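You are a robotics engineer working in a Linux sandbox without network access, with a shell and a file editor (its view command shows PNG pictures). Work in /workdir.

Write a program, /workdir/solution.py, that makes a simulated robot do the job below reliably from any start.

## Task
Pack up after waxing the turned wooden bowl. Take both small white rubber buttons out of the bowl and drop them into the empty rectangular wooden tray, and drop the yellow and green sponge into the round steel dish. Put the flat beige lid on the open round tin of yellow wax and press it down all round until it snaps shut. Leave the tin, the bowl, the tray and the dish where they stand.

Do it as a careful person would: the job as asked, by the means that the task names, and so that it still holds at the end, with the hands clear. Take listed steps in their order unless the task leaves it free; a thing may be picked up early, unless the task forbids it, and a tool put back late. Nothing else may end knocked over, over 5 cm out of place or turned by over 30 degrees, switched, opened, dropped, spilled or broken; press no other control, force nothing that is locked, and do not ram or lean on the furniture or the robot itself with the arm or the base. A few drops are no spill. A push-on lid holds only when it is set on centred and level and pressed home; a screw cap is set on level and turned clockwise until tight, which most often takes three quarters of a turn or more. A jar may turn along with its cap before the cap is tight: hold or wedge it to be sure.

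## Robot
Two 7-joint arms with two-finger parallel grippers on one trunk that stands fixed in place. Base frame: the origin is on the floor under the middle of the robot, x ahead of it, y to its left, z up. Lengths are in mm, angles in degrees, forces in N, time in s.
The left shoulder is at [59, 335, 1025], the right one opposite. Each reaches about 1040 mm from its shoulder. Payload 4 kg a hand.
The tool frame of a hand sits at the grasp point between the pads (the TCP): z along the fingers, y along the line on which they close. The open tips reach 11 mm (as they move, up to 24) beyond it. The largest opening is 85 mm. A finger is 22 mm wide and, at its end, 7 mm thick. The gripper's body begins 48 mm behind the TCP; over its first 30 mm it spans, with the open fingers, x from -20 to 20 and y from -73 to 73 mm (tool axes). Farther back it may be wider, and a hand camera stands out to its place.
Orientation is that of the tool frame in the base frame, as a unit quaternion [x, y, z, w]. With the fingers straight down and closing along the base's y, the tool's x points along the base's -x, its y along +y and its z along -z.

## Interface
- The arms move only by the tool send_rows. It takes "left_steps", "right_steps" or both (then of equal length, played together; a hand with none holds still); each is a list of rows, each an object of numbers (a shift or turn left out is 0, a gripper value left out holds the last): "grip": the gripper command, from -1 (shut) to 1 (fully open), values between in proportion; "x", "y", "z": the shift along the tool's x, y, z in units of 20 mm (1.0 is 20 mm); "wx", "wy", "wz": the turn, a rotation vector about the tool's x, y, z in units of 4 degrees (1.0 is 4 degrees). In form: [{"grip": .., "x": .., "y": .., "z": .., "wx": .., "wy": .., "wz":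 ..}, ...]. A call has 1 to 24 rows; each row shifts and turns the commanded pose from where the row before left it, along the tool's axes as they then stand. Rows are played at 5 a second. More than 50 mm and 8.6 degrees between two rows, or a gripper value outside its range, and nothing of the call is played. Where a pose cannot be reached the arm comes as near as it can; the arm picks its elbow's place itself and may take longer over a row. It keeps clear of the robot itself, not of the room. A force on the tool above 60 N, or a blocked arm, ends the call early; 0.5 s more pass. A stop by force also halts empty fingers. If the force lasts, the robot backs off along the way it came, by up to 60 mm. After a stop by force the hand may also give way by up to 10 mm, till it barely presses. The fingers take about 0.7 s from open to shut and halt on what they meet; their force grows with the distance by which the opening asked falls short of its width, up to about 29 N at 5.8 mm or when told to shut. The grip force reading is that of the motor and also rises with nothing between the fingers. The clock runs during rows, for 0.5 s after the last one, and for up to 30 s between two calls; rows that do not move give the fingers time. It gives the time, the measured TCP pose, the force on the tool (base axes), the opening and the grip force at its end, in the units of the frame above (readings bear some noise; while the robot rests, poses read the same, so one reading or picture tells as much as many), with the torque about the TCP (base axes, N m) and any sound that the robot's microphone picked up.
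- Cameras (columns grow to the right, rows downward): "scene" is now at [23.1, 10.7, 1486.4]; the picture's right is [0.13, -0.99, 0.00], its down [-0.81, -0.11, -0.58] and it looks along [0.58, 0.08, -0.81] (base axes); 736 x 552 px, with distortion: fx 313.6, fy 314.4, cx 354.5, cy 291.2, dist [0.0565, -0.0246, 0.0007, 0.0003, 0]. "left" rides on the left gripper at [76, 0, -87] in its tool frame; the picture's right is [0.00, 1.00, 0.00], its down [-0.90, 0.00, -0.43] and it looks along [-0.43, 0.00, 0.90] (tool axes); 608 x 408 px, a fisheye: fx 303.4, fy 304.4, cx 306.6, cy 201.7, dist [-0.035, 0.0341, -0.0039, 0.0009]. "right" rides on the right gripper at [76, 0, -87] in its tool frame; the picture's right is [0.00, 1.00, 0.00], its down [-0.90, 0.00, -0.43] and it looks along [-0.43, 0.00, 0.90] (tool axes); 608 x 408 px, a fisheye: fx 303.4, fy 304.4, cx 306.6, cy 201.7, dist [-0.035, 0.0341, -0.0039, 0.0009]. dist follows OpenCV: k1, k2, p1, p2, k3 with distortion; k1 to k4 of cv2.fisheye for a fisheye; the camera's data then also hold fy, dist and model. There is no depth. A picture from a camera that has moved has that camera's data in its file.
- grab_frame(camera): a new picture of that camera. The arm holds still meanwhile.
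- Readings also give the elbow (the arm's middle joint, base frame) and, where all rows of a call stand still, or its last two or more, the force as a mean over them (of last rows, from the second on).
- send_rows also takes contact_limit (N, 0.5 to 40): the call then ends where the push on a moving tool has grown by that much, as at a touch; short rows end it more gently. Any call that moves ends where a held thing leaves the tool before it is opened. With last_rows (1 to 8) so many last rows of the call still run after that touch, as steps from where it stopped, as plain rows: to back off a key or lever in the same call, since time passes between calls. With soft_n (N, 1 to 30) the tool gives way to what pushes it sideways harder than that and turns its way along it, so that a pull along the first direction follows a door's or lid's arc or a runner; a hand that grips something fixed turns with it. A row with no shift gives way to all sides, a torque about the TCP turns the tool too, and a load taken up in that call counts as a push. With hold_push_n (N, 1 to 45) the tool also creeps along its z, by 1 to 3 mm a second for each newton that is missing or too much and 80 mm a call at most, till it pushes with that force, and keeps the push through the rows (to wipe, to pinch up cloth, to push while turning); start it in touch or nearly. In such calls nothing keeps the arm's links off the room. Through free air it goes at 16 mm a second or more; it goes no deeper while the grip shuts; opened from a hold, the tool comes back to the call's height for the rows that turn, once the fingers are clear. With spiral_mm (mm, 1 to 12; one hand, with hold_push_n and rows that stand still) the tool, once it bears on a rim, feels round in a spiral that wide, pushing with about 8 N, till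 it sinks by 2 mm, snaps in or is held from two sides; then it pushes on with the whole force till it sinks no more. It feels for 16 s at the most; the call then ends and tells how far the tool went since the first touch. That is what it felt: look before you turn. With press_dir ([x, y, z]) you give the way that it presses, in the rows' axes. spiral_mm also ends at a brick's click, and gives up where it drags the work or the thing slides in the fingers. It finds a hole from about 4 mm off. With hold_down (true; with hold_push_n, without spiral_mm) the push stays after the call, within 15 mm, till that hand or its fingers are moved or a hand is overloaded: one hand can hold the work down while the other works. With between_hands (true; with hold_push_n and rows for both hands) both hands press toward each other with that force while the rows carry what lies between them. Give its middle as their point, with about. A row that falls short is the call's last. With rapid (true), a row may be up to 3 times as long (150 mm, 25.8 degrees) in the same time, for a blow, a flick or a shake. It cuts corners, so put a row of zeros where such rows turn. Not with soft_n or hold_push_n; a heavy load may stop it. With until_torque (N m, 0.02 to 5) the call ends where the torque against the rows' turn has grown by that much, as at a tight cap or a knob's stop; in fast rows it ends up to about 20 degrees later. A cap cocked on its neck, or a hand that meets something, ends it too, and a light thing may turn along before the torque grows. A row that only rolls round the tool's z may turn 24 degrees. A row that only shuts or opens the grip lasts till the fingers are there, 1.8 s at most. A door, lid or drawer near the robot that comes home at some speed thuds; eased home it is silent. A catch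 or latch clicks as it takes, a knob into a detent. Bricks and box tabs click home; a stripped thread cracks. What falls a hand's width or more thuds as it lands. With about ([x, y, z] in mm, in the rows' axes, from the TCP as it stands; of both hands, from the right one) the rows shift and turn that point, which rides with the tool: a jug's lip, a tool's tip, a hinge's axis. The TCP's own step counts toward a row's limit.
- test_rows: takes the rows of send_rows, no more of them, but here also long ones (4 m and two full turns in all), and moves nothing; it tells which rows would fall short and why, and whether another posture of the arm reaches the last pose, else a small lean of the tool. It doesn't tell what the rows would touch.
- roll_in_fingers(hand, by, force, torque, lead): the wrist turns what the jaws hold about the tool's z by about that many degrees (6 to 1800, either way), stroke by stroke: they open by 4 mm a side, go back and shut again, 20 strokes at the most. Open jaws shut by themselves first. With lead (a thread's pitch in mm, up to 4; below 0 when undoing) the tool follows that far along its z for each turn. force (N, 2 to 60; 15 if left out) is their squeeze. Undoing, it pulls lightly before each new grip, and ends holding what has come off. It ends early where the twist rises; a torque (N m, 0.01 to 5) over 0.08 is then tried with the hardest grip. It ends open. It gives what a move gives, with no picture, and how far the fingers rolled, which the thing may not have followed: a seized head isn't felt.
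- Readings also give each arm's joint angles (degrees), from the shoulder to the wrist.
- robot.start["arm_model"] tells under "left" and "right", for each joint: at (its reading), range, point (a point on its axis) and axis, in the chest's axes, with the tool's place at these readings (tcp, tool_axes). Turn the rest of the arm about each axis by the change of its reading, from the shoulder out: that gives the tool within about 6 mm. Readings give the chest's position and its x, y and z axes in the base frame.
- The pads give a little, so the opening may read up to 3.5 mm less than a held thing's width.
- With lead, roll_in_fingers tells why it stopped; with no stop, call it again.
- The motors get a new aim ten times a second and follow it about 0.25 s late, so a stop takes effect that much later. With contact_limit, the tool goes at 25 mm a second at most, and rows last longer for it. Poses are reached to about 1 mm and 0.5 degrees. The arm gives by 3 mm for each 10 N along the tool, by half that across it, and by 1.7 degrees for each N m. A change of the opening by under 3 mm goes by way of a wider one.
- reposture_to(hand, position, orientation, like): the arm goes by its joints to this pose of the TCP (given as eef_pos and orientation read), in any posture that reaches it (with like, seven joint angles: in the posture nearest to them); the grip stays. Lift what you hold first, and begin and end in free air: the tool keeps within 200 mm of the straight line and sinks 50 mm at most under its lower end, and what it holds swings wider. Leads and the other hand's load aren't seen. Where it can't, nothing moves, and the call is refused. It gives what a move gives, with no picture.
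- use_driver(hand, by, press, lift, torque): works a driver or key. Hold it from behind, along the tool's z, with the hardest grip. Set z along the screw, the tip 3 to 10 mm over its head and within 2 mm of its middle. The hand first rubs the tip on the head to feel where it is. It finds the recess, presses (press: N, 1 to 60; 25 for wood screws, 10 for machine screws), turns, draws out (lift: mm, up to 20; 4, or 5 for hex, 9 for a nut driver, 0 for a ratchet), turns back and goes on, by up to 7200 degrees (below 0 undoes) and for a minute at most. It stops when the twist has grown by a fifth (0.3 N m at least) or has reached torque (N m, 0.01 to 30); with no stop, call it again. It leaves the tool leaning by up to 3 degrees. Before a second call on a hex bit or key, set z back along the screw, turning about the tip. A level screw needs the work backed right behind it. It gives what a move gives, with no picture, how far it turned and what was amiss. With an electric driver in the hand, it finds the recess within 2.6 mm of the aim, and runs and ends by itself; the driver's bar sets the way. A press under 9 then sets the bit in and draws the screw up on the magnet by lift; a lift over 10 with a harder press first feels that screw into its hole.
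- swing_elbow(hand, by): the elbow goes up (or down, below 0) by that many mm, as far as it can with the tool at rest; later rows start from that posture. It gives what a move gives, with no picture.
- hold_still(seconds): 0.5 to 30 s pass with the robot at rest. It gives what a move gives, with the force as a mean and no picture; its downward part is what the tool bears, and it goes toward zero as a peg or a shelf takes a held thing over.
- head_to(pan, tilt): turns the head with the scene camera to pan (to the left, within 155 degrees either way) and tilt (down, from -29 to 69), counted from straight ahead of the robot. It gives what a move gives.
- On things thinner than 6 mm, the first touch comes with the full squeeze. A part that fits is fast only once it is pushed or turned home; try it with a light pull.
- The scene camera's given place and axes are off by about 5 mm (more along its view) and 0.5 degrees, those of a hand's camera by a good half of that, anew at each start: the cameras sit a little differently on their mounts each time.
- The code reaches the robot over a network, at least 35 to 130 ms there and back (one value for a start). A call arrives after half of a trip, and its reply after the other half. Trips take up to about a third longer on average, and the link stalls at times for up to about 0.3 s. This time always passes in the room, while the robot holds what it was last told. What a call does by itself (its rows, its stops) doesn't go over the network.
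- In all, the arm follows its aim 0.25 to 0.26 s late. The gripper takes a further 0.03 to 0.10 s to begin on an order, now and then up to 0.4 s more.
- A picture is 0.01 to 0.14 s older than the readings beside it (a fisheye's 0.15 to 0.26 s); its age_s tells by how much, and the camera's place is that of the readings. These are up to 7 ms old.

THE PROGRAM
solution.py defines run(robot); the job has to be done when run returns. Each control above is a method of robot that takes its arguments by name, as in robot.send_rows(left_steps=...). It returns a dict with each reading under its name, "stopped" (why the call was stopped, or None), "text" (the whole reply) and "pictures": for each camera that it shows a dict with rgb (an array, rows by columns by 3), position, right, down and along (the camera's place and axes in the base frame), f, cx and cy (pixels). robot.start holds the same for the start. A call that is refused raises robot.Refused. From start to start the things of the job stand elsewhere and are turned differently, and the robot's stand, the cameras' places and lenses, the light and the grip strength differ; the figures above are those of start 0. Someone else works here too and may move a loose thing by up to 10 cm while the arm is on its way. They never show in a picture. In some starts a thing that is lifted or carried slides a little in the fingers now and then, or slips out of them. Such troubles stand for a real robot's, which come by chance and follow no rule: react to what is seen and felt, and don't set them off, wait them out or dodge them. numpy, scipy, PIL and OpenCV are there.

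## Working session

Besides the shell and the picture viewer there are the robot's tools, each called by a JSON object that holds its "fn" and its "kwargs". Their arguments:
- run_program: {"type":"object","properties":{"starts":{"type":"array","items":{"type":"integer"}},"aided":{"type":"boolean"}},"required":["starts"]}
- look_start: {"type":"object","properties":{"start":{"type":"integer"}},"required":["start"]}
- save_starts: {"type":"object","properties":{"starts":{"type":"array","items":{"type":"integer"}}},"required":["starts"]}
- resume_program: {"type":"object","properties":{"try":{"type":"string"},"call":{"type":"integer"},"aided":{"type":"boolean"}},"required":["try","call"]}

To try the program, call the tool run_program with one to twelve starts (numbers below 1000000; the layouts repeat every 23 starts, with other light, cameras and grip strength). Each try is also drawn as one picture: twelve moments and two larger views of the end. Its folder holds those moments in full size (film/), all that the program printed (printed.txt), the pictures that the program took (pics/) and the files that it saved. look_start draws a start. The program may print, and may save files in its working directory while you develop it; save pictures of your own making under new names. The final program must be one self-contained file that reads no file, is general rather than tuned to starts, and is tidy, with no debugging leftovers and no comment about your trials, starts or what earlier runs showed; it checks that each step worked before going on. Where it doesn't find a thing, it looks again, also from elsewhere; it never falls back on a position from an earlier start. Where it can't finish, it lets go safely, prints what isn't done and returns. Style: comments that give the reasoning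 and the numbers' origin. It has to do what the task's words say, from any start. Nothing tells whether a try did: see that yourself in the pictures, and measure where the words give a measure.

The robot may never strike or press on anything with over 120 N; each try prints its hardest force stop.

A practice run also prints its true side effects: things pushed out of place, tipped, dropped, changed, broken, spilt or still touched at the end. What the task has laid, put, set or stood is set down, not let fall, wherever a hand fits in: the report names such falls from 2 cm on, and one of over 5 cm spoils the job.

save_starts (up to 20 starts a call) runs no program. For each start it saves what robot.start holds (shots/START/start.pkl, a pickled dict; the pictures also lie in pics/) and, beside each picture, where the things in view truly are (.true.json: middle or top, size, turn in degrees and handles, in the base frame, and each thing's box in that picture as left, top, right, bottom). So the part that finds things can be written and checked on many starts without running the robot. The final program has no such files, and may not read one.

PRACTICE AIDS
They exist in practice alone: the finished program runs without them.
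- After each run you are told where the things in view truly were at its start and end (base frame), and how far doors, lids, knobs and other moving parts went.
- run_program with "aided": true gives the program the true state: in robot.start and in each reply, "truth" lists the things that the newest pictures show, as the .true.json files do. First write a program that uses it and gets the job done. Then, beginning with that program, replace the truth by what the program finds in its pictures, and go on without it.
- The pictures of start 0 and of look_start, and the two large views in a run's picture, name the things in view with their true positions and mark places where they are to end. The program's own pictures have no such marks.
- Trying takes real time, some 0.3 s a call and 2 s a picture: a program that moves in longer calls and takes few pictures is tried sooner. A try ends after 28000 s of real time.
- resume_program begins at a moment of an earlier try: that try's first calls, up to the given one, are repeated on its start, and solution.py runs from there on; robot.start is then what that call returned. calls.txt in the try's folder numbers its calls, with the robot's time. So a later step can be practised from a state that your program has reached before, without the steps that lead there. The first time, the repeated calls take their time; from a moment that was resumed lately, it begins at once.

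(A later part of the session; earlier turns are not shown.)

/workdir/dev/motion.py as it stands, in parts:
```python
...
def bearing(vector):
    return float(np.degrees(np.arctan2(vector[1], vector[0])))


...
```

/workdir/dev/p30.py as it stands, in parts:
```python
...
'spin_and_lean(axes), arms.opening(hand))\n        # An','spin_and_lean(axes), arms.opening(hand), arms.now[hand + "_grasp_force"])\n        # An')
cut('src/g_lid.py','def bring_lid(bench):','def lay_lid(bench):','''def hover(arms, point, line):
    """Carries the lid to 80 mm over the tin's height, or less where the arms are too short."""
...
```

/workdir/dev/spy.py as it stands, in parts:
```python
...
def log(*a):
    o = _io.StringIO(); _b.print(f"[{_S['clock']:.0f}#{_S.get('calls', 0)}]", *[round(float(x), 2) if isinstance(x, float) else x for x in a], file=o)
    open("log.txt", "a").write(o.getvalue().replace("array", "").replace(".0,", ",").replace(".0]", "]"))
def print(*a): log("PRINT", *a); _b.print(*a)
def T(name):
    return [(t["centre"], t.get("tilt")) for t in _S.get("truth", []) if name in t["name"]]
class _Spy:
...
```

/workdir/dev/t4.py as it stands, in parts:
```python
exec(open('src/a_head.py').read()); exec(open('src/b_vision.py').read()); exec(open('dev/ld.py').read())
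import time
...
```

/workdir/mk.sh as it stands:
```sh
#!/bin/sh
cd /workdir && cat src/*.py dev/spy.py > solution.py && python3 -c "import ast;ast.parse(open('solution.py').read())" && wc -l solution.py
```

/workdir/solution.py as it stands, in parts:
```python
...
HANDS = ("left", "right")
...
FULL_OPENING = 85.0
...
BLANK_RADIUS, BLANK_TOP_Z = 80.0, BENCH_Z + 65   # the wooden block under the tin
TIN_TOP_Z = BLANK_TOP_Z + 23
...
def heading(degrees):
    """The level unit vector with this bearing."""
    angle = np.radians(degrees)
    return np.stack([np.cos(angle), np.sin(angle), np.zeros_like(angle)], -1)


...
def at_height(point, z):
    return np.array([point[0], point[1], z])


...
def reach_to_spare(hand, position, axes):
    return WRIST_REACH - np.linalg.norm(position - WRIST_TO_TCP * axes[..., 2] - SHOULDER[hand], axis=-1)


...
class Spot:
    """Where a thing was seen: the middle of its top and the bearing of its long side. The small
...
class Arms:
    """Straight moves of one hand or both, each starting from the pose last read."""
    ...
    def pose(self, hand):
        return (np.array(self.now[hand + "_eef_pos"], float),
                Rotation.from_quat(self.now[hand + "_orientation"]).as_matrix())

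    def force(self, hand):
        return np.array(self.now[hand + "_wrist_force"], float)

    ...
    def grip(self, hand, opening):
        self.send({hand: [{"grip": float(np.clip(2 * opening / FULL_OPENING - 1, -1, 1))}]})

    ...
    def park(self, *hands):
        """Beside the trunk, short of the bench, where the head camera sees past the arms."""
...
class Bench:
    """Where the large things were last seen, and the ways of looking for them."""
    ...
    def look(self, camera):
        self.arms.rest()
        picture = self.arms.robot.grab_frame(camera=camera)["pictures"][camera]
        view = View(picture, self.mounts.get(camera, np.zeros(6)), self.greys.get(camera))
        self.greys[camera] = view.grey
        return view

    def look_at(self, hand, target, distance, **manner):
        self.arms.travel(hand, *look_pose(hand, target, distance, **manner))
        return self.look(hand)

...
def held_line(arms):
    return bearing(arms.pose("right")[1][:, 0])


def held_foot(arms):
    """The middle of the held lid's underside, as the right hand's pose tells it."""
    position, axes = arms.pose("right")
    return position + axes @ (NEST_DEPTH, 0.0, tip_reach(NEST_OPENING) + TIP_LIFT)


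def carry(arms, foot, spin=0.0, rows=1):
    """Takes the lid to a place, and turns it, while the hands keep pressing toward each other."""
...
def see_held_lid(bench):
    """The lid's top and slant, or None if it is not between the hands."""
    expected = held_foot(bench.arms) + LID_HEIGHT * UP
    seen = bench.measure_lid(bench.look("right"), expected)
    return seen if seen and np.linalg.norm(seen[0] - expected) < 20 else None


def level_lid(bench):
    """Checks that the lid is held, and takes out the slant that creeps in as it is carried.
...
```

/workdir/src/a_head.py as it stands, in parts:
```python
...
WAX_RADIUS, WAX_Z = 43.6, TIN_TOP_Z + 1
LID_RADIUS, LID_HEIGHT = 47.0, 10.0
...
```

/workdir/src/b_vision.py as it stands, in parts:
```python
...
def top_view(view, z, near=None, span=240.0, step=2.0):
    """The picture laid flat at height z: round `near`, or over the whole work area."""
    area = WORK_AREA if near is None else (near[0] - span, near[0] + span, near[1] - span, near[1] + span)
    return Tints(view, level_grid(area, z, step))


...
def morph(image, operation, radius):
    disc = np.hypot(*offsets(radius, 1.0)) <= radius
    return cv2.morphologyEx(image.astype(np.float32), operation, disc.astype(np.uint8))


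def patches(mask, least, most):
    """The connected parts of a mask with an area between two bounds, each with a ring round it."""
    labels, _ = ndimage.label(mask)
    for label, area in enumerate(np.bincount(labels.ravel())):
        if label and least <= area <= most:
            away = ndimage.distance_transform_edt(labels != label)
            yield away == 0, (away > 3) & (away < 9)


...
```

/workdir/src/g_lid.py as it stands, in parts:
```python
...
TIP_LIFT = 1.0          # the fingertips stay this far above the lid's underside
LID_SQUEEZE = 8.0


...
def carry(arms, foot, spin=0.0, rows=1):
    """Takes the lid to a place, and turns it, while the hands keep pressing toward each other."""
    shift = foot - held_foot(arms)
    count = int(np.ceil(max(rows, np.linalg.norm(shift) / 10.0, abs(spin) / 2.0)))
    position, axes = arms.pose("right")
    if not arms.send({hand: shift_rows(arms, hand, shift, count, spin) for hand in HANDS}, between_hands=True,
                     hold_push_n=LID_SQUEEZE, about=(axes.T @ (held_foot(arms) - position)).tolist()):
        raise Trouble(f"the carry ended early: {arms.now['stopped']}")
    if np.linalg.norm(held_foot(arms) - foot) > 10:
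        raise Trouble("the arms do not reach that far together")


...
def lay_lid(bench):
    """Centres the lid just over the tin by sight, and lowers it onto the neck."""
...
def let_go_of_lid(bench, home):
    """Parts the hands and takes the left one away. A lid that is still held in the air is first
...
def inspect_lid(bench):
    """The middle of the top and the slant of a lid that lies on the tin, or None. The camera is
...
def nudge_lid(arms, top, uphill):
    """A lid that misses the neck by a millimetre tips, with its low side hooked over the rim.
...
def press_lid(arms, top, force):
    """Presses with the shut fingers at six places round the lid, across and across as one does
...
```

{"fn": "resume_program", "kwargs": {"try": "054_start194", "call": 182}}

```text
start 194: the program ran to its end; ended at 264 s after 3 calls; force stops 0; side effects: wax tin lid is still touched; picture: runs/056_start194/film.png
truly, at the start (base frame, mm): tin of beeswax polish middle [675.0, -82.0, 927.0], turned -27.0 degrees; rubber gripping button middle [778.0, 180.0, 874.0], turned -90.0 degrees; button tray middle [603.0, 400.0, 863.0], turned 83.0 degrees; rubber gripping button middle [822.0, 180.0, 874.0], turned -90.0 degrees; waxing sponge middle [800.0, 132.0, 870.0]; steel parts dish middle [882.0, -151.0, 873.0], turned 179.0 degrees; drilled plywood strip middle [650.0, -550.0, 858.0], turned -90.0 degrees
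truly, at the end (base frame, mm): tin of beeswax polish middle [675.0, -82.0, 927.0], turned -27.0 degrees; rubber gripping button middle [599.0, 370.0, 872.0], turned -14.0 degrees; button tray middle [603.0, 400.0, 863.0], turned 83.0 degrees; rubber gripping button middle [604.0, 414.0, 864.0], turned -1.0 degrees; waxing sponge middle [880.0, -149.0, 867.0]; steel parts dish middle [882.0, -151.0, 873.0], turned 179.0 degrees; wax tin lid middle [671.0, -83.0, 973.0], turned -113.0 degrees; cherry bowl blank middle [680.0, -100.0, 882.0], turned -90.0 degrees; turned cherry bowl middle [800.0, 150.0, 882.0], turned -90.0 degrees; drilled plywood strip middle [835.0, -350.0, 858.0], turned -94.0 degrees; tool drawer middle [729.0, 100.0, 719.0], slid to 0.0 (shut 0.0, open 330.0); third plywood jaw middle [1009.0, 135.0, 935.0], slid to 0.0 (shut 0.0, open 18.0); long chuck key middle [1096.0, -123.0, 859.0], turned -82.0 degrees; slotted anvil plate middle [985.0, -361.0, 898.0], turned to 0.0 degrees (shut 0.0, open 270.0); press ram middle [999.0, -360.0, 1054.0], slid to 0.0 (shut 0.0, open 29.0); fourth plywood jaw middle [1060.0, 13.0, 935.0], slid to -0.0 (shut 0.0, open 18.0)
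truly, parts that move: tool drawer slides from 0 (shut) to 330 (open) mm: 0 at the start, 0 to 0 on the way, 0 at the end; third plywood jaw slides from 0 (shut) to 18 (open) mm: 0 at the start, 0 to 0 on the way, 0 at the end; fourth plywood jaw slides from 0 (shut) to 18 (open) mm: -0 at the start, -0 to -0 on the way, -0 at the end; fixings drawer slides from 0 (shut) to 330 (open) mm: 0 at the start, 0 to 0 on the way, 0 at the end; second plywood jaw slides from 0 (shut) to 18 (open) mm: 0 at the start, 0 to 0 on the way, 0 at the end; first plywood jaw slides from 0 (shut) to 18 (open) mm: 0 at the start, 0 to 0 on the way, 0 at the end; press ram slides from 0 (shut) to 29 (open) mm: 0 at the start, 0 to 0 on the way, 0 at the end; finishing drawer slides from 0 (shut) to 330 (open) mm: 0 at the start, 0 to 0 on the way, 0 at the end
start 257.2 foot [ 628.5 -290.5 1016.9] line 124.3 gap 106.3
     left [ 597.  -244.7 1043. ] F [-5.3  6.7 -0.3] q [ 37.   40.4 -13.3  66.7   1.3  28.9 100.3] spare 97
     right [ 657.1 -332.3 1039.1] F [ 4.9 -6.8  0.4] q [ -5.5  42.9 -14.3  45.5  10.   92.2 119.7] spare 37
     ['taken']
line 105.0
sent 22 262.8 foot [670.8 -81.8 974.2] line 105.2 gap 106.6
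     left [664.6 -25.8 997.3] F [ 0.2 10.2 -0.5] q [ -8.3  49.8 -48.6  72.2  -1.3  40.  146.5] spare 121
     right [ 684.2 -130.6  996.5] F [  0.4 -11.1   0.5] q [15.7 55.6 -9.8 27.2  8.7 97.9 85.1] spare -1
     []
(array([670.6, -80.8, 981. ]), array([ 0. , -0.1,  0. ]))
```

```bash
cd /workdir && cat > dev/p43.py <<'E'


def run(robot):
    arms = Arms(robot)
    print(robot.start["text"])
    print("foot", held_foot(arms).round(1), "gap", np.linalg.norm(arms.pose("left")[0] - arms.pose("right")[0]).round(1), [round(reach_to_spare(h, *arms.pose(h))) for h in HANDS])
E
cat bak/final_candidate4.py dev/p43.py > solution.py
```

```text
(no output)
```

{"fn": "resume_program", "kwargs": {"try": "054_start194", "call": 183}}

```text
start 194: the program ran to its end; ended at 263 s after 0 calls; force stops 0; side effects: none; picture: runs/057_start194/film.png
truly, at the start (base frame, mm): tin of beeswax polish middle [675.0, -82.0, 927.0], turned -27.0 degrees; rubber gripping button middle [778.0, 180.0, 874.0], turned -90.0 degrees; button tray middle [603.0, 400.0, 863.0], turned 83.0 degrees; rubber gripping button middle [822.0, 180.0, 874.0], turned -90.0 degrees; waxing sponge middle [800.0, 132.0, 870.0]; steel parts dish middle [882.0, -151.0, 873.0], turned 179.0 degrees; drilled plywood strip middle [650.0, -550.0, 858.0], turned -90.0 degrees
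truly, at the end (base frame, mm): tin of beeswax polish middle [675.0, -82.0, 927.0], turned -27.0 degrees; rubber gripping button middle [599.0, 370.0, 872.0], turned -14.0 degrees; button tray middle [603.0, 400.0, 863.0], turned 83.0 degrees; rubber gripping button middle [604.0, 414.0, 864.0], turned -1.0 degrees; waxing sponge middle [880.0, -149.0, 867.0]; steel parts dish middle [882.0, -151.0, 873.0], turned 179.0 degrees; wax tin lid middle [659.0, -100.0, 940.0], turned -101.0 degrees; cherry bowl blank middle [680.0, -100.0, 882.0], turned -90.0 degrees; turned cherry bowl middle [800.0, 150.0, 882.0], turned -90.0 degrees; drilled plywood strip middle [835.0, -350.0, 858.0], turned -94.0 degrees; tool drawer middle [729.0, 100.0, 719.0], slid to 0.0 (shut 0.0, open 330.0); third plywood jaw middle [1009.0, 135.0, 935.0], slid to 0.0 (shut 0.0, open 18.0); long chuck key middle [1096.0, -123.0, 859.0], turned -82.0 degrees; press ram middle [999.0, -360.0, 1054.0], slid to 0.0 (shut 0.0, open 29.0); slotted anvil plate middle [985.0, -361.0, 898.0], turned to 0.0 degrees (shut 0.0, open 270.0); fourth plywood jaw middle [1060.0, 13.0, 935.0], slid to -0.0 (shut 0.0, open 18.0)
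truly, parts that move: press ram slides from 0 (shut) to 29 (open) mm: 0 at the start, 0 to 0 on the way, 0 at the end; finishing drawer slides from 0 (shut) to 330 (open) mm: 0 at the start, 0 to 0 on the way, 0 at the end; slotted anvil plate turns from 0 (shut) to 270 (open) degrees: 0 at the start, 0 to 0 on the way, 0 at the end; press lever turns from 0 (shut) to 134 (open) degrees: -0 at the start, -0 to -0 on the way, -0 at the end; tool drawer slides from 0 (shut) to 330 (open) mm: 0 at the start, 0 to 0 on the way, 0 at the end; third plywood jaw slides from 0 (shut) to 18 (open) mm: 0 at the start, 0 to 0 on the way, 0 at the end; fourth plywood jaw slides from 0 (shut) to 18 (open) mm: -0 at the start, -0 to -0 on the way, -0 at the end
clock: 262.7
left_eef_pos: [661.6, -36.0, 1013.8]
left_orientation: [-0.128, 0.91, -0.39, 0.057]
left_wrist_force: [-0.1, 2.1, 0.7]
left_ft_torque: [-0.26, 0.02, 0.03]
left_grip_width: 13.7
left_grasp_force: 0.3
left_joint angles: [-7.6, 48.7, -48.7, 71.7, -2.6, 40.2, 146.2]
left_elbow: [368.4, 378.1, 1306.8]
right_eef_pos: [681.2, -120.3, 1011.4]
right_orientation: [0.605, 0.796, -0.001, -0.005]
right_wrist_force: [-0.1, -1.7, 0.6]
right_ft_torque: [0.28, 0.0, 0.06]
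right_grip_width: 49.8
right_grasp_force: 0.1
right_joint angles: [16.6, 56.7, -10.1, 21.9, 8.1, 102.1, 85.0]
right_elbow: [399.2, -236.2, 1258.1]
left joints allow a turn about the tool's z of: [70.0, -360.0]
right joints allow a turn about the tool's z of: [270.0, -90.0]
chest position: [0.2, -0.0, 1024.6]
chest axes: [[1.0, 0.0, 0.0], [0.0, 1.0, 0.0], [0.0, 0.0, 1.0]]
head pan, tilt: [4.0, 45.0]
foot [667.4 -71.3 989.9] gap 86.6 [119, -8]
```

```bash
cd /workdir && cp bak/final_candidate4.py solution.py && md5sum solution.py
```

```text
73b3376788a72e37da0d4dad31d04b4b  solution.py
```

```bash
cd /workdir && cat > dev/p44.py <<'E'


def run(robot):
    np.set_printoptions(precision=1, suppress=True, linewidth=220)
    arms = Arms(robot)
    bench = Bench(arms)
    home, hl = held_foot(arms), held_line(arms)
    def show(tag):
        s = see_held_lid(bench)
        print(tag, arms.now["clock"], "foot", held_foot(arms), "gap", round(np.linalg.norm(arms.pose("left")[0] - arms.pose("right")[0]), 1),
              "F", round(np.linalg.norm(arms.force("right")), 1), "elbow", arms.now["right_joint angles"][3], "spare", round(reach_to_spare("right", *arms.pose("right"))),
              "lid", s and (s[0] - held_foot(arms), np.degrees(s[1][:2])))
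        return s
    for h in (50, 35, 50, 58, 66):
        try:
            carry(arms, np.array([675.0, -82.0, TIN_TOP_Z + h]), 105.0 - held_line(arms))
            show(f"out {h}"); level_lid(bench)
            carry(arms, home, hl - held_line(arms))
            show("back"); level_lid(bench)
        except Trouble as t:
            print(h, t); show("end"); break
E
cat bak/final_candidate4.py dev/p44.py > solution.py
```

```text
(no output)
```

{"fn": "resume_program", "kwargs": {"try": "054_start194", "call": 182}}

```text
start 194: the program ran to its end; ended at 353 s after 77 calls; force stops 0; side effects: wax tin lid is still touched; picture: runs/058_start194/film.png
truly, at the start (base frame, mm): tin of beeswax polish middle [675.0, -82.0, 927.0], turned -27.0 degrees; rubber gripping button middle [778.0, 180.0, 874.0], turned -90.0 degrees; button tray middle [603.0, 400.0, 863.0], turned 83.0 degrees; rubber gripping button middle [822.0, 180.0, 874.0], turned -90.0 degrees; waxing sponge middle [800.0, 132.0, 870.0]; steel parts dish middle [882.0, -151.0, 873.0], turned 179.0 degrees; drilled plywood strip middle [650.0, -550.0, 858.0], turned -90.0 degrees
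truly, at the end (base frame, mm): tin of beeswax polish middle [675.0, -82.0, 927.0], turned -27.0 degrees; rubber gripping button middle [599.0, 370.0, 872.0], turned -14.0 degrees; button tray middle [603.0, 400.0, 863.0], turned 83.0 degrees; rubber gripping button middle [604.0, 414.0, 864.0], turned -1.0 degrees; waxing sponge middle [880.0, -149.0, 867.0]; steel parts dish middle [882.0, -151.0, 873.0], turned 179.0 degrees; wax tin lid middle [633.0, -287.0, 1010.0], turned -96.0 degrees; cherry bowl blank middle [680.0, -100.0, 882.0], turned -90.0 degrees; drilled plywood strip middle [835.0, -350.0, 858.0], turned -94.0 degrees; drilled plywood strip middle [650.0, -550.0, 858.0], turned -90.0 degrees; press ram middle [999.0, -360.0, 1054.0], slid to 0.0 (shut 0.0, open 29.0); finishing drawer middle [729.0, -440.0, 719.0], slid to 0.0 (shut 0.0, open 330.0); slotted anvil plate middle [985.0, -361.0, 898.0], turned to 0.0 degrees (shut 0.0, open 270.0); press lever middle [1070.0, -418.0, 1165.0], turned to -0.0 degrees (shut 0.0, open 134.0)
truly, parts that move: press ram slides from 0 (shut) to 29 (open) mm: 0 at the start, 0 to 0 on the way, 0 at the end; finishing drawer slides from 0 (shut) to 330 (open) mm: 0 at the start, 0 to 0 on the way, 0 at the end; slotted anvil plate turns from 0 (shut) to 270 (open) degrees: 0 at the start, 0 to 0 on the way, 0 at the end; press lever turns from 0 (shut) to 134 (open) degrees: -0 at the start, -0 to -0 on the way, -0 at the end; tool drawer slides from 0 (shut) to 330 (open) mm: 0 at the start, 0 to 0 on the way, 0 at the end; third plywood jaw slides from 0 (shut) to 18 (open) mm: 0 at the start, 0 to 0 on the way, 0 at the end; fourth plywood jaw slides from 0 (shut) to 18 (open) mm: -0 at the start, -0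 to -0 on the way, -0 at the end
out 50 263.6 foot [674.1 -81.7 990.9] gap 106.5 F 10.9 elbow 21.2 spare -9 lid (array([1. , 1.4, 8.5]), array([ 4.4, -1.2]))
back 273.3 foot [ 630.6 -289.8 1014.3] gap 108.2 F 4.7 elbow 45.3 spare 36 lid (array([ 0.3,  1.8, 13.2]), array([0.9, 7.5]))
out 35 283.1 foot [673.1 -82.9 973.9] gap 107.2 F 11.1 elbow 28.9 spare 1 lid (array([1.5, 2.2, 5.9]), array([10.7,  0.1]))
back 292.8 foot [ 630.5 -289.8 1013.2] gap 109.0 F 6.2 elbow 46.1 spare 38 lid (array([ 0.8,  3.2, 10.4]), array([ 5.9, 11.2]))
out 50 302.6 foot [673.2 -82.8 988.9] gap 107.2 F 10.3 elbow 24.8 spare -4 lid (array([1.8, 2.1, 4.5]), array([11.5, -0.1]))
back 312.4 foot [ 630.5 -288.9 1014. ] gap 108.7 F 5.3 elbow 45.6 spare 38 lid (array([0.4, 2.3, 9.9]), array([ 6.9, 11.9]))
out 58 322.1 foot [673.9 -83.  997. ] gap 106.9 F 8.3 elbow 23.7 spare -6 lid (array([0.7, 1.1, 3.5]), array([ 9.4, -0.2]))
back 331.9 foot [ 630.5 -289.8 1013.8] gap 109.1 F 6.4 elbow 46.1 spare 38 lid (array([-0.2,  2.9,  7.9]), array([ 9.1, 11.4]))
out 66 341.6 foot [ 673.6  -83.2 1004.1] gap 108.5 F 9.8 elbow 21.6 spare -9 lid (array([1.5, 2.7, 3.9]), array([16.4,  3.6]))
back 349.0 foot [ 629.4 -289.9 1014.8] gap 110.2 F 5.4 elbow 46.8 spare 40 lid (array([1.6, 5.1, 4.7]), array([16.4, 15.8]))
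```

```bash
cd /workdir && cp bak/final_candidate4.py solution.py
```

```text
(no output)
```

```bash
cd /workdir && cat > dev/p45.py <<'E'


def run(robot):
    global LID_SQUEEZE
    LID_SQUEEZE = SQ
    np.set_printoptions(precision=1, suppress=True, linewidth=220)
    arms = Arms(robot)
    bench = Bench(arms)
    home, hl = held_foot(arms), held_line(arms)
    carry(arms, home, rows=8)
    def show(tag):
        s = see_held_lid(bench)
        u = heading(held_line(arms)); v = heading(held_line(arms) + 90)
        print(tag, "F", round(np.linalg.norm(arms.force("right")), 1), s and ("dz", round((s[0] - held_foot(arms))[2], 1), "along", round(np.degrees(s[1] @ u), 1), "across", round(np.degrees(s[1] @ v), 1)).__repr__().replace("np.float64", ""))
    for h in (50, 50, 50, 50):
        try:
            carry(arms, np.array([675.0, -82.0, TIN_TOP_Z + h]), 105.0 - held_line(arms))
            show("out"); level_lid(bench)
            carry(arms, home, hl - held_line(arms))
            show("back"); level_lid(bench)
        except Trouble as t:
            print(h, t); show("end"); break
E
(cat bak/final_candidate4.py dev/p45.py; echo "SQ = 5.0") > solution.py
```

```text
(no output)
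```

{"fn": "resume_program", "kwargs": {"try": "054_start194", "call": 182}}

```text
start 194: the program ran to its end; ended at 328 s after 53 calls; force stops 0; side effects: wax tin lid is still touched; picture: runs/059_start194/film.png
truly, at the start (base frame, mm): tin of beeswax polish middle [675.0, -82.0, 927.0], turned -27.0 degrees; rubber gripping button middle [778.0, 180.0, 874.0], turned -90.0 degrees; button tray middle [603.0, 400.0, 863.0], turned 83.0 degrees; rubber gripping button middle [822.0, 180.0, 874.0], turned -90.0 degrees; waxing sponge middle [800.0, 132.0, 870.0]; steel parts dish middle [882.0, -151.0, 873.0], turned 179.0 degrees; drilled plywood strip middle [650.0, -550.0, 858.0], turned -90.0 degrees
truly, at the end (base frame, mm): tin of beeswax polish middle [675.0, -82.0, 927.0], turned -27.0 degrees; rubber gripping button middle [599.0, 370.0, 872.0], turned -14.0 degrees; button tray middle [603.0, 400.0, 863.0], turned 83.0 degrees; rubber gripping button middle [604.0, 414.0, 864.0], turned -1.0 degrees; waxing sponge middle [880.0, -149.0, 867.0]; steel parts dish middle [882.0, -151.0, 873.0], turned 179.0 degrees; wax tin lid middle [631.0, -288.0, 1015.0], turned -97.0 degrees; cherry bowl blank middle [680.0, -100.0, 882.0], turned -90.0 degrees; drilled plywood strip middle [835.0, -350.0, 858.0], turned -94.0 degrees; drilled plywood strip middle [650.0, -550.0, 858.0], turned -90.0 degrees; press ram middle [999.0, -360.0, 1054.0], slid to 0.0 (shut 0.0, open 29.0); finishing drawer middle [729.0, -440.0, 719.0], slid to 0.0 (shut 0.0, open 330.0); slotted anvil plate middle [985.0, -361.0, 898.0], turned to 0.0 degrees (shut 0.0, open 270.0); press lever middle [1070.0, -418.0, 1165.0], turned to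 -0.0 degrees (shut 0.0, open 134.0)
truly, parts that move: press ram slides from 0 (shut) to 29 (open) mm: 0 at the start, 0 to 0 on the way, 0 at the end; finishing drawer slides from 0 (shut) to 330 (open) mm: 0 at the start, 0 to 0 on the way, 0 at the end; slotted anvil plate turns from 0 (shut) to 270 (open) degrees: 0 at the start, 0 to 0 on the way, 0 at the end; press lever turns from 0 (shut) to 134 (open) degrees: -0 at the start, -0 to -0 on the way, -0 at the end; tool drawer slides from 0 (shut) to 330 (open) mm: 0 at the start, 0 to 0 on the way, 0 at the end; third plywood jaw slides from 0 (shut) to 18 (open) mm: 0 at the start, 0 to 0 on the way, 0 at the end; fourth plywood jaw slides from 0 (shut) to 18 (open) mm: -0 at the start, -0 to -0 on the way, -0 at the end
out F 7.8 ('dz', (10.6), 'along', (-0.7), 'across', (-0.0))
back F 3.0 ('dz', (13.3), 'along', (5.7), 'across', (-4.5))
out F 8.2 ('dz', (9.3), 'along', (0.4), 'across', (-6.4))
back F 1.9 ('dz', (8.9), 'along', (4.6), 'across', (-12.9))
out F 7.1 ('dz', (4.2), 'along', (-1.6), 'across', (-14.7))
back F 1.7 ('dz', (6.7), 'along', (3.0), 'across', (-16.6))
out F 7.6 ('dz', (5.2), 'along', (0.5), 'across', (-16.4))
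back F 2.0 ('dz', (5.3), 'along', (1.2), 'across', (-15.9))
```

```bash
cd /workdir && (cat bak/final_candidate4.py dev/p45.py; echo "SQ = 13.0") > solution.py
```

```text
(no output)
```

{"fn": "resume_program", "kwargs": {"try": "054_start194", "call": 182}}

```text
start 194: the program ran to its end; ended at 274 s after 15 calls; force stops 0; side effects: none; picture: runs/060_start194/film.png
truly, at the start (base frame, mm): tin of beeswax polish middle [675.0, -82.0, 927.0], turned -27.0 degrees; rubber gripping button middle [778.0, 180.0, 874.0], turned -90.0 degrees; button tray middle [603.0, 400.0, 863.0], turned 83.0 degrees; rubber gripping button middle [822.0, 180.0, 874.0], turned -90.0 degrees; waxing sponge middle [800.0, 132.0, 870.0]; steel parts dish middle [882.0, -151.0, 873.0], turned 179.0 degrees; drilled plywood strip middle [650.0, -550.0, 858.0], turned -90.0 degrees
truly, at the end (base frame, mm): tin of beeswax polish middle [675.0, -82.0, 927.0], turned -27.0 degrees; rubber gripping button middle [599.0, 370.0, 872.0], turned -14.0 degrees; button tray middle [603.0, 400.0, 863.0], turned 83.0 degrees; rubber gripping button middle [604.0, 414.0, 864.0], turned -1.0 degrees; waxing sponge middle [880.0, -149.0, 867.0]; steel parts dish middle [882.0, -151.0, 873.0], turned 179.0 degrees; wax tin lid middle [667.0, -99.0, 941.0], turned -107.0 degrees; cherry bowl blank middle [680.0, -100.0, 882.0], turned -90.0 degrees; turned cherry bowl middle [800.0, 150.0, 882.0], turned -90.0 degrees; drilled plywood strip middle [835.0, -350.0, 858.0], turned -94.0 degrees; tool drawer middle [729.0, 100.0, 719.0], slid to 0.0 (shut 0.0, open 330.0); press ram middle [999.0, -360.0, 1054.0], slid to 0.0 (shut 0.0, open 29.0);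 slotted anvil plate middle [985.0, -361.0, 898.0], turned to 0.0 degrees (shut 0.0, open 270.0); long chuck key middle [1096.0, -123.0, 859.0], turned -82.0 degrees; third plywood jaw middle [1009.0, 135.0, 935.0], slid to 0.0 (shut 0.0, open 18.0); fourth plywood jaw middle [1060.0, 13.0, 935.0], slid to -0.0 (shut 0.0, open 18.0)
truly, parts that move: press ram slides from 0 (shut) to 29 (open) mm: 0 at the start, 0 to 0 on the way, 0 at the end; finishing drawer slides from 0 (shut) to 330 (open) mm: 0 at the start, 0 to 0 on the way, 0 at the end; slotted anvil plate turns from 0 (shut) to 270 (open) degrees: 0 at the start, 0 to 0 on the way, 0 at the end; press lever turns from 0 (shut) to 134 (open) degrees: -0 at the start, -0 to -0 on the way, -0 at the end; tool drawer slides from 0 (shut) to 330 (open) mm: 0 at the start, 0 to 0 on the way, 0 at the end; third plywood jaw slides from 0 (shut) to 18 (open) mm: 0 at the start, 0 to 0 on the way, 0 at the end; fourth plywood jaw slides from 0 (shut) to 18 (open) mm: -0 at the start, -0 to -0 on the way, -0 at the end
out F 14.9 ('dz', (8.0), 'along', (-6.8), 'across', (-0.9))
50 the carry ended early: stopped in row 3 (right hand): the held thing left the tool; the commanded pose is now the measured one
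end F 0.9 None
```

```bash
cd /workdir && cp bak/final_candidate4.py solution.py
```

```text
(no output)
```

```bash
cd /workdir && python3 - <<'E'
def sub(p, old, new):
    t=open(p).read(); assert t.count(old)==1, (p, old, t.count(old)); open(p,"w").write(t.replace(old,new))
g="src/g_lid.py"
sub(g,"LID_SQUEEZE = 8.0\n","LID_SQUEEZE = 6.0       # 2 N hold the lid, 15 N may squeeze it out, and a carry adds or takes 3 N\n")
sub(g,'"the arms do not reach that far together"','"the hands did not arrive with the lid"')
sub("src/b_vision.py",'''def patches(mask, least, most):''','''def overhang(view, tin):
    """How far and which way a lid that has dropped onto the tin stands out past it. The crescent
    that shows from above has the area of that distance times the lid's width."""
    flat = top_view(view, WAX_Z, tin, 2 * LID_RADIUS, 1.0)
    brass = morph(morph(flat.beige | flat.wax, cv2.MORPH_CLOSE, 3), cv2.MORPH_OPEN, 10) > 0
    out = flat.points - tin
    r = np.linalg.norm(out, axis=-1)
    crescent = out[brass & (r > LID_RADIUS) & (r < 2 * LID_RADIUS)]
    if brass[r < WAX_RADIUS].mean() < 0.95:     # the tin itself stands elsewhere
        return 0.0, 0.0
    return len(crescent) / (2 * LID_RADIUS), bearing(crescent.sum(0))


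def patches(mask, least, most):''')
E
grep -n "def put_lid_on" -A22 src/g_lid.py; grep -n "def nudge_lid" -A34 src/g_lid.py; grep -n "def close_tin" -A24 src/g_lid.py
```

```text
194:def put_lid_on(bench, liked):
195-    """One try at taking the lid to the tin. Whatever happens, it ends with empty hands."""
196-    arms = bench.arms
197-    bench.measure_tin()
198-    home = None
199-    try:
200-        take_lid(bench, liked)
201-        home = held_foot(arms) - 12 * UP, held_line(arms)
202-        bring_lid(bench)
203-        arms.heard.clear()
204-        lay_lid(bench)
205-        home = None
206-    except Trouble as trouble:
207-        print(f"Trying again with the lid: {trouble}.")
208-    let_go_of_lid(bench, home)
209-
210-
211-def inspect_lid(bench):
212-    """The middle of the top and the slant of a lid that lies on the tin, or None. The camera is
213-    40 mm off the lid's axis: enough to show the slant, too little to show the lid's side."""
214-    arms = bench.arms
215-    arms.grip("right", 0.0)
216-    axes = attitude(bearing(bench.things["tin"].at - SHOULDER["right"]))
248:def nudge_lid(arms, top, uphill):
249-    """A lid that misses the neck by a millimetre tips, with its low side hooked over the rim.
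250-    Pushed from that side it drops on, and only then takes the tin along by a little. It tips
251-    further the more it is off: a millimetre of push for each degree is enough."""
252-    way, push = heading(bearing(uphill)), np.clip(np.degrees(np.linalg.norm(uphill)), 5.0, 10.0)
253-    front = bearing(top - SHOULDER["right"])
254-    beside = at_height(top, TIN_TOP_Z - 4) - (LID_RADIUS + FINGER_HALF_WIDTH + 6) * way
255-    start, axes = pointing(beside, front + wrap(bearing(way) - front, 180))
256-    arms.go({"right": (start + 24 * UP, axes)}, step=20.0, within=2.0)
257-    if not arms.lower("right", start, axes):
258-        arms.go({"right": (start + (6 + push) * way, axes)}, step=2.0)
259-        arms.go({"right": (start + 2 * way, axes)}, step=4.0)
260-    arms.go({"right": (start + 2 * way + 24 * UP, axes)}, step=12.0)
261-
262-
263-def seat_lid(bench):
264-    """Nudges the lid until it lies flat on the neck. Gives how it lies then, or None if it is
265-    not on the tin."""
266-    lying = inspect_lid(bench)
267-    for _ in range(6):
268-        if lying is None or is_flat(lying):
269-            break
270-        nudge_lid(bench.arms, *lying)
271-        lying = inspect_lid(bench)
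272-    if lying is not None and not is_flat(lying):
273-        raise Trouble("the lid is caught on the rim")
274-    return lying
275-
276-
277-def press_lid(arms, top, force):
278-    """Presses with the shut fingers at six places round the lid, across and across as one does
279-    up a wheel, and then in its middle. 28 mm out, the fingers stay over the tin's foot."""
280-    front = bearing(top - SHOULDER["right"])
281-    for offset in [*(28.0 * heading(np.array([0.0, 180.0, 60.0, 240.0, 120.0, 300.0]))), 0 * UP]:
282-        over, axes = pointing(top + offset + 12 * UP, front)
292:def close_tin(bench):
293-    """Puts the lid on, and presses until it has been heard to snap and is seen to lie flat."""
294-    arms = bench.arms
295-    arms.park("left")
296-    lying = None
297-    for liked in (125.0, 105.0, 145.0, 90.0, 125.0):     # each try takes the lid from another side
298-        if lying is None:
299-            put_lid_on(bench, liked)
300-        lying = seat_lid(bench)
301-        for force in (18.0, 35.0):      # it snaps at about 8 N
302-            if is_flat(lying):
303-                press_lid(arms, lying[0], force)
304-                lying = inspect_lid(bench)
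305-                if is_flat(lying) and "snap" in arms.heard:
306-                    return
307-        if is_flat(lying):
308-            raise Trouble("the lid lies flat on the tin, but no snap was heard")
309-    raise Trouble("the lid is not on the tin")
```

```bash
cd /workdir && python3 - <<'E'
def sub(p, old, new):
    t=open(p).read(); assert t.count(old)==1, (p, old, t.count(old)); open(p,"w").write(t.replace(old,new))
g="src/g_lid.py"
sub(g,'''        lay_lid(bench)
        home = None
    except Trouble as trouble:
        print(f"Trying again with the lid: {trouble}.")
    let_go_of_lid(bench, home)
''','''        lay_lid(bench)
    except Trouble as trouble:
        print(f"Trying again with the lid: {trouble}.")
        let_go_of_lid(bench, home)
        centre_dropped_lid(bench)
    else:
        let_go_of_lid(bench, None)
''')
sub(g,'''def nudge_lid(arms, top, uphill):
    """A lid that misses the neck by a millimetre tips, with its low side hooked over the rim.
    Pushed from that side it drops on, and only then takes the tin along by a little. It tips
    further the more it is off: a millimetre of push for each degree is enough."""
    way, push = heading(bearing(uphill)), np.clip(np.degrees(np.linalg.norm(uphill)), 5.0, 10.0)
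''','''def nudge_lid(arms, top, way, push):
    """Slides a lid that lies on the tin by `push` mm, with the shut fingers against its side."""
''')
sub(g,'''def seat_lid(bench):
''','''def centre_dropped_lid(bench):
    """A lid that slips out over the tin may come to lie half on it. It is slid back by stages,
    as it may swerve, until it is near enough to be seated."""
    tin = bench.things["tin"].at
    for _ in range(5):
        bench.arms.grip("right", FULL_OPENING)      # out of the picture
        length, side = overhang(bench.look_at("right", tin, 190.0, aim=None), tin)
        log("  overhang", length, side)
        if not 6.0 < length < WAX_RADIUS:       # any further out, and it has tipped off the tin
            return
        bench.arms.grip("right", 0.0)
        nudge_lid(bench.arms, tin + length * heading(side), -heading(side), min(length, 15.0))


def seat_lid(bench):
''')
sub(g,'''        nudge_lid(bench.arms, *lying)
''','''        # A lid that misses the neck by a millimetre tips, with its low side hooked over the rim.
        # Pushed from that side it drops on, and only then takes the tin along by a little. It tips
        # further the more it is off: a millimetre of push for each degree is enough.
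        top, uphill = lying
        nudge_lid(bench.arms, top, heading(bearing(uphill)), np.clip(np.degrees(np.linalg.norm(uphill)), 5.0, 10.0))
''')
E
cat > dev/p46.py <<'E'


def _test(robot):
    arms = Arms(robot)
    bench = Bench(arms)
    bench.things["tin"] = Spot(np.array([675.0, -82.0, WAX_Z]))
    bench.things["blank"] = Spot(np.array([680.0, -100.0, BLANK_TOP_Z]))
    bench.look("right")
    let_go_of_lid(bench, None)
    centre_dropped_lid(bench)
    log("after centring", T("wax tin lid"), T("tin of"))
    lying = seat_lid(bench)
    log("after seating", lying, T("wax tin lid"), T("tin of"))
    press_lid(arms, lying[0], 18.0)
    log("after pressing", inspect_lid(bench), arms.heard, T("wax tin lid"), T("tin of"))
    arms.park("right")
def run(robot): _test(_Spy(robot))
E
./mk.sh && cat dev/p46.py >> solution.py
```

```text
1502 solution.py
```

{"fn": "resume_program", "kwargs": {"try": "054_start194", "call": 183, "aided": true}}

```text
start 194: the program ran to its end; ended at 434 s after 114 calls; force stops 0; side effects: none; picture: runs/061_start194/film.png
truly, at the start (base frame, mm): tin of beeswax polish middle [675.0, -82.0, 927.0], turned -27.0 degrees; rubber gripping button middle [778.0, 180.0, 874.0], turned -90.0 degrees; button tray middle [603.0, 400.0, 863.0], turned 83.0 degrees; rubber gripping button middle [822.0, 180.0, 874.0], turned -90.0 degrees; waxing sponge middle [800.0, 132.0, 870.0]; steel parts dish middle [882.0, -151.0, 873.0], turned 179.0 degrees; drilled plywood strip middle [650.0, -550.0, 858.0], turned -90.0 degrees
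truly, at the end (base frame, mm): tin of beeswax polish middle [683.0, -77.0, 927.0], turned -26.0 degrees; rubber gripping button middle [599.0, 370.0, 872.0], turned -14.0 degrees; button tray middle [603.0, 400.0, 863.0], turned 83.0 degrees; rubber gripping button middle [604.0, 414.0, 864.0], turned -1.0 degrees; waxing sponge middle [880.0, -149.0, 867.0]; steel parts dish middle [882.0, -151.0, 873.0], turned 179.0 degrees; drilled plywood strip middle [650.0, -550.0, 858.0], turned -90.0 degrees
truly, parts that move: press ram slides from 0 (shut) to 29 (open) mm: 0 at the start, 0 to 0 on the way, 0 at the end; finishing drawer slides from 0 (shut) to 330 (open) mm: 0 at the start, 0 to 0 on the way, 0 at the end; slotted anvil plate turns from 0 (shut) to 270 (open) degrees: 0 at the start, 0 to 0 on the way, 0 at the end; press lever turns from 0 (shut) to 134 (open) degrees: -0 at the start, -0 to -0 on the way, -0 at the end; tool drawer slides from 0 (shut) to 330 (open) mm: 0 at the start, 0 to 0 on the way, 0 at the end; third plywood jaw slides from 0 (shut) to 18 (open) mm: 0 at the start, 0 to 0 on the way, 0 at the end; fourth plywood jaw slides from 0 (shut) to 18 (open) mm: -0 at the start, -0 to -0 on the way, -0 at the end
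```

```bash
cd /workdir && grep -v "  press" runs/061_start194/log.txt | cut -c1-220; cp bak/final_candidate4.py solution.py
```

```text
[278#7] NOTE 7 right hand out of reach, approached as far as the arm can: row 1
[278#7] elbow right [19.4, 61.2, 55.4, 3.4, -54.2, 116.9, 89.2]
[282#10]   overhang 23.77 -131.24
[298#19] NOTE 19 right hand out of reach, approached as far as the arm can: row 1
[298#19] elbow right [25.3, 41.1, 16.6, 55.8, -10.8, 84.4, 37.2]
[301#22]   overhang 24.56 -128.04
[317#33]   overhang 24.72 -128.96
[333#44]   overhang 24.17 -128.82
[348#55] MOVED wax tin lid [ 659. -101.  940.] -> [667. -90. 942.] since 332.6 hands [815, 96]
[348#55]   overhang 13.03 -132.79
[359#61] after centring [([667, -90, 942], 11)] [([676, -81, 927], 0)]
[364#67] MOVED wax tin lid [667. -90. 942.] -> [675. -81. 940.] since 348.4 hands [808, 61]
[364#67] inspect [675. -82. 942.] (([675.3, -81.4, 948.1]), ([4.4, 0.2])) [([676, -81, 927], 0), ([675, -81, 940], 5)]
[375#78] inspect [681. -82. 942.] (([681.3, -81.6, 945.4]), ([0.2, 0. ])) [([680, -81, 927], 0), ([680, -81, 937], 0)]
[375#78] after seating (([681.3, -81.6, 945.4]), ([0., 0., 0.])) [([680, -81, 937], 0)] [([680, -81, 927], 0)]
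[380#80] NOTE 80 heard: snap
[429#112] MOVED tin of beeswax polish [680. -81. 927.] -> [683. -77. 927.] since 375.4 hands [809, 78]
[429#112] MOVED wax tin lid [680. -81. 937.] -> [683. -77. 936.] since 375.4 hands [807, 71]
[429#112] inspect [683. -78. 942.] (([683.6, -77.2, 944.1]), ([ 0.6, -0.1])) [([683, -77, 927], 0), ([683, -77, 936], 0)]
[429#112] after pressing (([683.6, -77.2, 944.1]), ([ 0., -0.,  0.])) {'snap', 'heard'} [([683, -77, 936], 0)] [([683, -77, 927], 0)]
```

```bash
cd /workdir && python3 - <<'E'
def sub(p, old, new):
    t=open(p).read(); assert t.count(old)==1, (p, old, t.count(old)); open(p,"w").write(t.replace(old,new))
g="src/g_lid.py"
sub(g,'''def nudge_lid(arms, top, way, push):
    """Slides a lid that lies on the tin by `push` mm, with the shut fingers against its side."""
''','''def nudge_lid(arms, top, way, push, depth=4.0):
    """Slides a lid that lies on the tin by `push` mm, with the shut fingers against its side and
    their tips `depth` mm below the tin's rim."""
''')
sub(g,"at_height(top, TIN_TOP_Z - 4)","at_height(top, TIN_TOP_Z - depth)")
sub(g,"-heading(side), min(length, 15.0))","-heading(side), min(length, 15.0), depth=14.0)")
sub(g,'''    """A lid that slips out over the tin may come to lie half on it. It is slid back by stages,
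    as it may swerve, until it is near enough to be seated."""''','''    """A lid that slips out over the tin may come to lie half on it, its outer side hanging low. It
    is slid back by stages, as it may swerve, until it is near enough to be seated."""''')
E
./mk.sh && cat dev/p46.py >> solution.py; tail -2 runs/060_start194/calls.txt
```

```text
1503 solution.py
196 274.2 s hold_still
197 274.3 s grab_frame
```

{"fn": "resume_program", "kwargs": {"try": "054_start194", "call": 183, "aided": true}}

```text
start 194: the program ran to its end; ended at 396 s after 85 calls; force stops 0; side effects: none; picture: runs/062_start194/film.png
truly, at the start (base frame, mm): tin of beeswax polish middle [675.0, -82.0, 927.0], turned -27.0 degrees; rubber gripping button middle [778.0, 180.0, 874.0], turned -90.0 degrees; button tray middle [603.0, 400.0, 863.0], turned 83.0 degrees; rubber gripping button middle [822.0, 180.0, 874.0], turned -90.0 degrees; waxing sponge middle [800.0, 132.0, 870.0]; steel parts dish middle [882.0, -151.0, 873.0], turned 179.0 degrees; drilled plywood strip middle [650.0, -550.0, 858.0], turned -90.0 degrees
truly, at the end (base frame, mm): tin of beeswax polish middle [678.0, -76.0, 927.0], turned -27.0 degrees; rubber gripping button middle [599.0, 370.0, 872.0], turned -14.0 degrees; button tray middle [603.0, 400.0, 863.0], turned 83.0 degrees; rubber gripping button middle [604.0, 414.0, 864.0], turned -1.0 degrees; waxing sponge middle [880.0, -149.0, 867.0]; steel parts dish middle [882.0, -151.0, 873.0], turned 179.0 degrees; drilled plywood strip middle [650.0, -550.0, 858.0], turned -90.0 degrees
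truly, parts that move: press ram slides from 0 (shut) to 29 (open) mm: 0 at the start, 0 to 0 on the way, 0 at the end; finishing drawer slides from 0 (shut) to 330 (open) mm: 0 at the start, 0 to 0 on the way, 0 at the end; slotted anvil plate turns from 0 (shut) to 270 (open) degrees: 0 at the start, 0 to 0 on the way, 0 at the end; press lever turns from 0 (shut) to 134 (open) degrees: -0 at the start, -0 to -0 on the way, -0 at the end; tool drawer slides from 0 (shut) to 330 (open) mm: 0 at the start, 0 to 0 on the way, 0 at the end; third plywood jaw slides from 0 (shut) to 18 (open) mm: 0 at the start, 0 to 0 on the way, 0 at the end; fourth plywood jaw slides from 0 (shut) to 18 (open) mm: -0 at the start, -0 to -0 on the way, -0 at the end
```

```bash
cd /workdir && grep -E "overhang|after|heard|STOP" runs/062_start194/log.txt | cut -c1-200
```

```text
[282#10]   overhang 23.82 -130.95
[301#22]   overhang 11.97 -106.97
[318#33]   overhang 4.68 12.24
[318#33] after centring [([677, -82, 941], 6)] [([677, -80, 927], 0)]
[337#49] after seating (([677.2, -77.4, 945.2]), ([0., 0., 0.])) [([676, -77, 937], 0)] [([676, -78, 927], 0)]
[341#51] NOTE 51 heard: snap
[341#51]   press [705.6 -77.6 941.6] [-3.8 -2.2 17.9] {'heard', 'snap'}
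[348#55]   press [649.6 -77.4 940.7] [-3.2 -2.1 17.9] {'heard', 'snap'}
[355#59]   press [691.4 -53.5 941.7] [-3.5 -1.7 17.3] {'heard', 'snap'}
[362#63]   press [ 662.9 -101.5  940.7] [-2.5 -2.2 18.2] {'heard', 'snap'}
[369#67]   press [663.8 -53.  941.1] [-3.9 -2.  17.3] {'heard', 'snap'}
[376#71]   press [ 690.8 -101.2  941.2] [-3.4 -1.8 18.1] {'heard', 'snap'}
[383#75]   press [676.7 -77.2 941.3] [-5.2 -1.6 17.9] {'heard', 'snap'}
[390#83] after pressing (([678.3, -75.6, 944.2]), ([0., 0., 0.])) {'heard', 'snap'} [([678, -76, 936], 0)] [([678, -76, 927], 0)]
```

{"fn": "resume_program", "kwargs": {"try": "060_start194", "call": 197, "aided": true}}

```text
start 194: the program ran to its end; ended at 399 s after 83 calls; force stops 0; side effects: none; picture: runs/063_start194/film.png
truly, at the start (base frame, mm): tin of beeswax polish middle [675.0, -82.0, 927.0], turned -27.0 degrees; rubber gripping button middle [778.0, 180.0, 874.0], turned -90.0 degrees; button tray middle [603.0, 400.0, 863.0], turned 83.0 degrees; rubber gripping button middle [822.0, 180.0, 874.0], turned -90.0 degrees; waxing sponge middle [800.0, 132.0, 870.0]; steel parts dish middle [882.0, -151.0, 873.0], turned 179.0 degrees; drilled plywood strip middle [650.0, -550.0, 858.0], turned -90.0 degrees
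truly, at the end (base frame, mm): tin of beeswax polish middle [679.0, -77.0, 927.0], turned -27.0 degrees; rubber gripping button middle [599.0, 370.0, 872.0], turned -14.0 degrees; button tray middle [603.0, 400.0, 863.0], turned 83.0 degrees; rubber gripping button middle [604.0, 414.0, 864.0], turned -1.0 degrees; waxing sponge middle [880.0, -149.0, 867.0]; steel parts dish middle [882.0, -151.0, 873.0], turned 179.0 degrees; drilled plywood strip middle [650.0, -550.0, 858.0], turned -90.0 degrees
truly, parts that move: press ram slides from 0 (shut) to 29 (open) mm: 0 at the start, 0 to 0 on the way, 0 at the end; finishing drawer slides from 0 (shut) to 330 (open) mm: 0 at the start, 0 to 0 on the way, 0 at the end; slotted anvil plate turns from 0 (shut) to 270 (open) degrees: 0 at the start, 0 to 0 on the way, 0 at the end; press lever turns from 0 (shut) to 134 (open) degrees: -0 at the start, -0 to -0 on the way, -0 at the end; tool drawer slides from 0 (shut) to 330 (open) mm: 0 at the start, 0 to 0 on the way, 0 at the end; fourth plywood jaw slides from 0 (shut) to 18 (open) mm: -0 at the start, -0 to -0 on the way, -0 at the end
```

```bash
cd /workdir && grep -E "overhang|after|NOTE|STOP" runs/063_start194/log.txt | cut -c1-200; python3 mkfinal.py && cp solution.py bak/final_candidate5.py && md5sum solution.py && diff bak/final_candidate4.py solution.py
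```

```text
[290#9]   overhang 19.44 -115.77
[307#20]   overhang 7.09 -108.76
[323#31]   overhang 4.22 19.95
[323#31] after centring [([674, -82, 941], 6)] [([676, -80, 927], 0)]
[340#47] after seating (([678.2, -78.1, 945.2]), ([ 0., -0.,  0.])) [([677, -78, 937], 0)] [([677, -78, 927], 0)]
[344#49] NOTE 49 heard: snap
[394#81] after pressing (([679.7, -77. , 944. ]), ([ 0., -0.,  0.])) {'snap', 'heard'} [([679, -77, 936], 0)] [([679, -77, 927], 0)]
unused def run
1443 lines
0d2d24549dbe573d2178f5dc53aa1a8c  solution.py
382a383,395
> def overhang(view, tin):
>     """How far and which way a lid that has dropped onto the tin stands out past it. The crescent
>     that shows from above has the area of that distance times the lid's width."""
>     flat = top_view(view, WAX_Z, tin, 2 * LID_RADIUS, 1.0)
>     brass = morph(morph(flat.beige | flat.wax, cv2.MORPH_CLOSE, 3), cv2.MORPH_OPEN, 10) > 0
>     out = flat.points - tin
>     r = np.linalg.norm(out, axis=-1)
>     crescent = out[brass & (r > LID_RADIUS) & (r < 2 * LID_RADIUS)]
>     if brass[r < WAX_RADIUS].mean() < 0.95:     # the tin itself stands elsewhere
>         return 0.0, 0.0
>     return len(crescent) / (2 * LID_RADIUS), bearing(crescent.sum(0))
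> 
> 
1083c1096
< LID_SQUEEZE = 8.0
---
> LID_SQUEEZE = 6.0       # 2 N hold the lid, 15 N may squeeze it out, and a carry adds or takes 3 N
1138c1151
<         raise Trouble("the arms do not reach that far together")
---
>         raise Trouble("the hands did not arrive with the lid")
1271d1283
<         home = None
1274c1286,1289
<     let_go_of_lid(bench, home)
---
>         let_go_of_lid(bench, home)
>         centre_dropped_lid(bench)
>     else:
>         let_go_of_lid(bench, None)
1313,1317c1328,1330
< def nudge_lid(arms, top, uphill):
<     """A lid that misses the neck by a millimetre tips, with its low side hooked over the rim.
<     Pushed from that side it drops on, and only then takes the tin along by a little. It tips
<     further the more it is off: a millimetre of push for each degree is enough."""
<     way, push = heading(bearing(uphill)), np.clip(np.degrees(np.linalg.norm(uphill)), 5.0, 10.0)
---
> def nudge_lid(arms, top, way, push, depth=4.0):
>     """Slides a lid that lies on the tin by `push` mm, with the shut fingers against its side and
>     their tips `depth` mm below the tin's rim."""
1319c1332
<     beside = at_height(top, TIN_TOP_Z - 4) - (LID_RADIUS + FINGER_HALF_WIDTH + 6) * way
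---
>     beside = at_height(top, TIN_TOP_Z - depth) - (LID_RADIUS + FINGER_HALF_WIDTH + 6) * way
1327a1341,1353
> def centre_dropped_lid(bench):
>     """A lid that slips out over the tin may come to lie half on it, its outer side hanging low. It
>     is slid back by stages, as it may swerve, until it is near enough to be seated."""
>     tin = bench.things["tin"].at
>     for _ in range(5):
>         bench.arms.grip("right", FULL_OPENING)      # out of the picture
>         length, side = overhang(bench.look_at("right", tin, 190.0, aim=None), tin)
>         if not 6.0 < length < WAX_RADIUS:       # any further out, and it has tipped off the tin
>             return
>         bench.arms.grip("right", 0.0)
>         nudge_lid(bench.arms, tin + length * heading(side), -heading(side), min(length, 15.0), depth=14.0)
> 
> 
1335c1361,1365
<         nudge_lid(bench.arms, *lying)
---
>         # A lid that misses the neck by a millimetre tips, with its low side hooked over the rim.
>         # Pushed from that side it drops on, and only then takes the tin along by a little. It tips
>         # further the more it is off: a millimetre of push for each degree is enough.
>         top, uphill = lying
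>         nudge_lid(bench.arms, top, heading(bearing(uphill)), np.clip(np.degrees(np.linalg.norm(uphill)), 5.0, 10.0))
```

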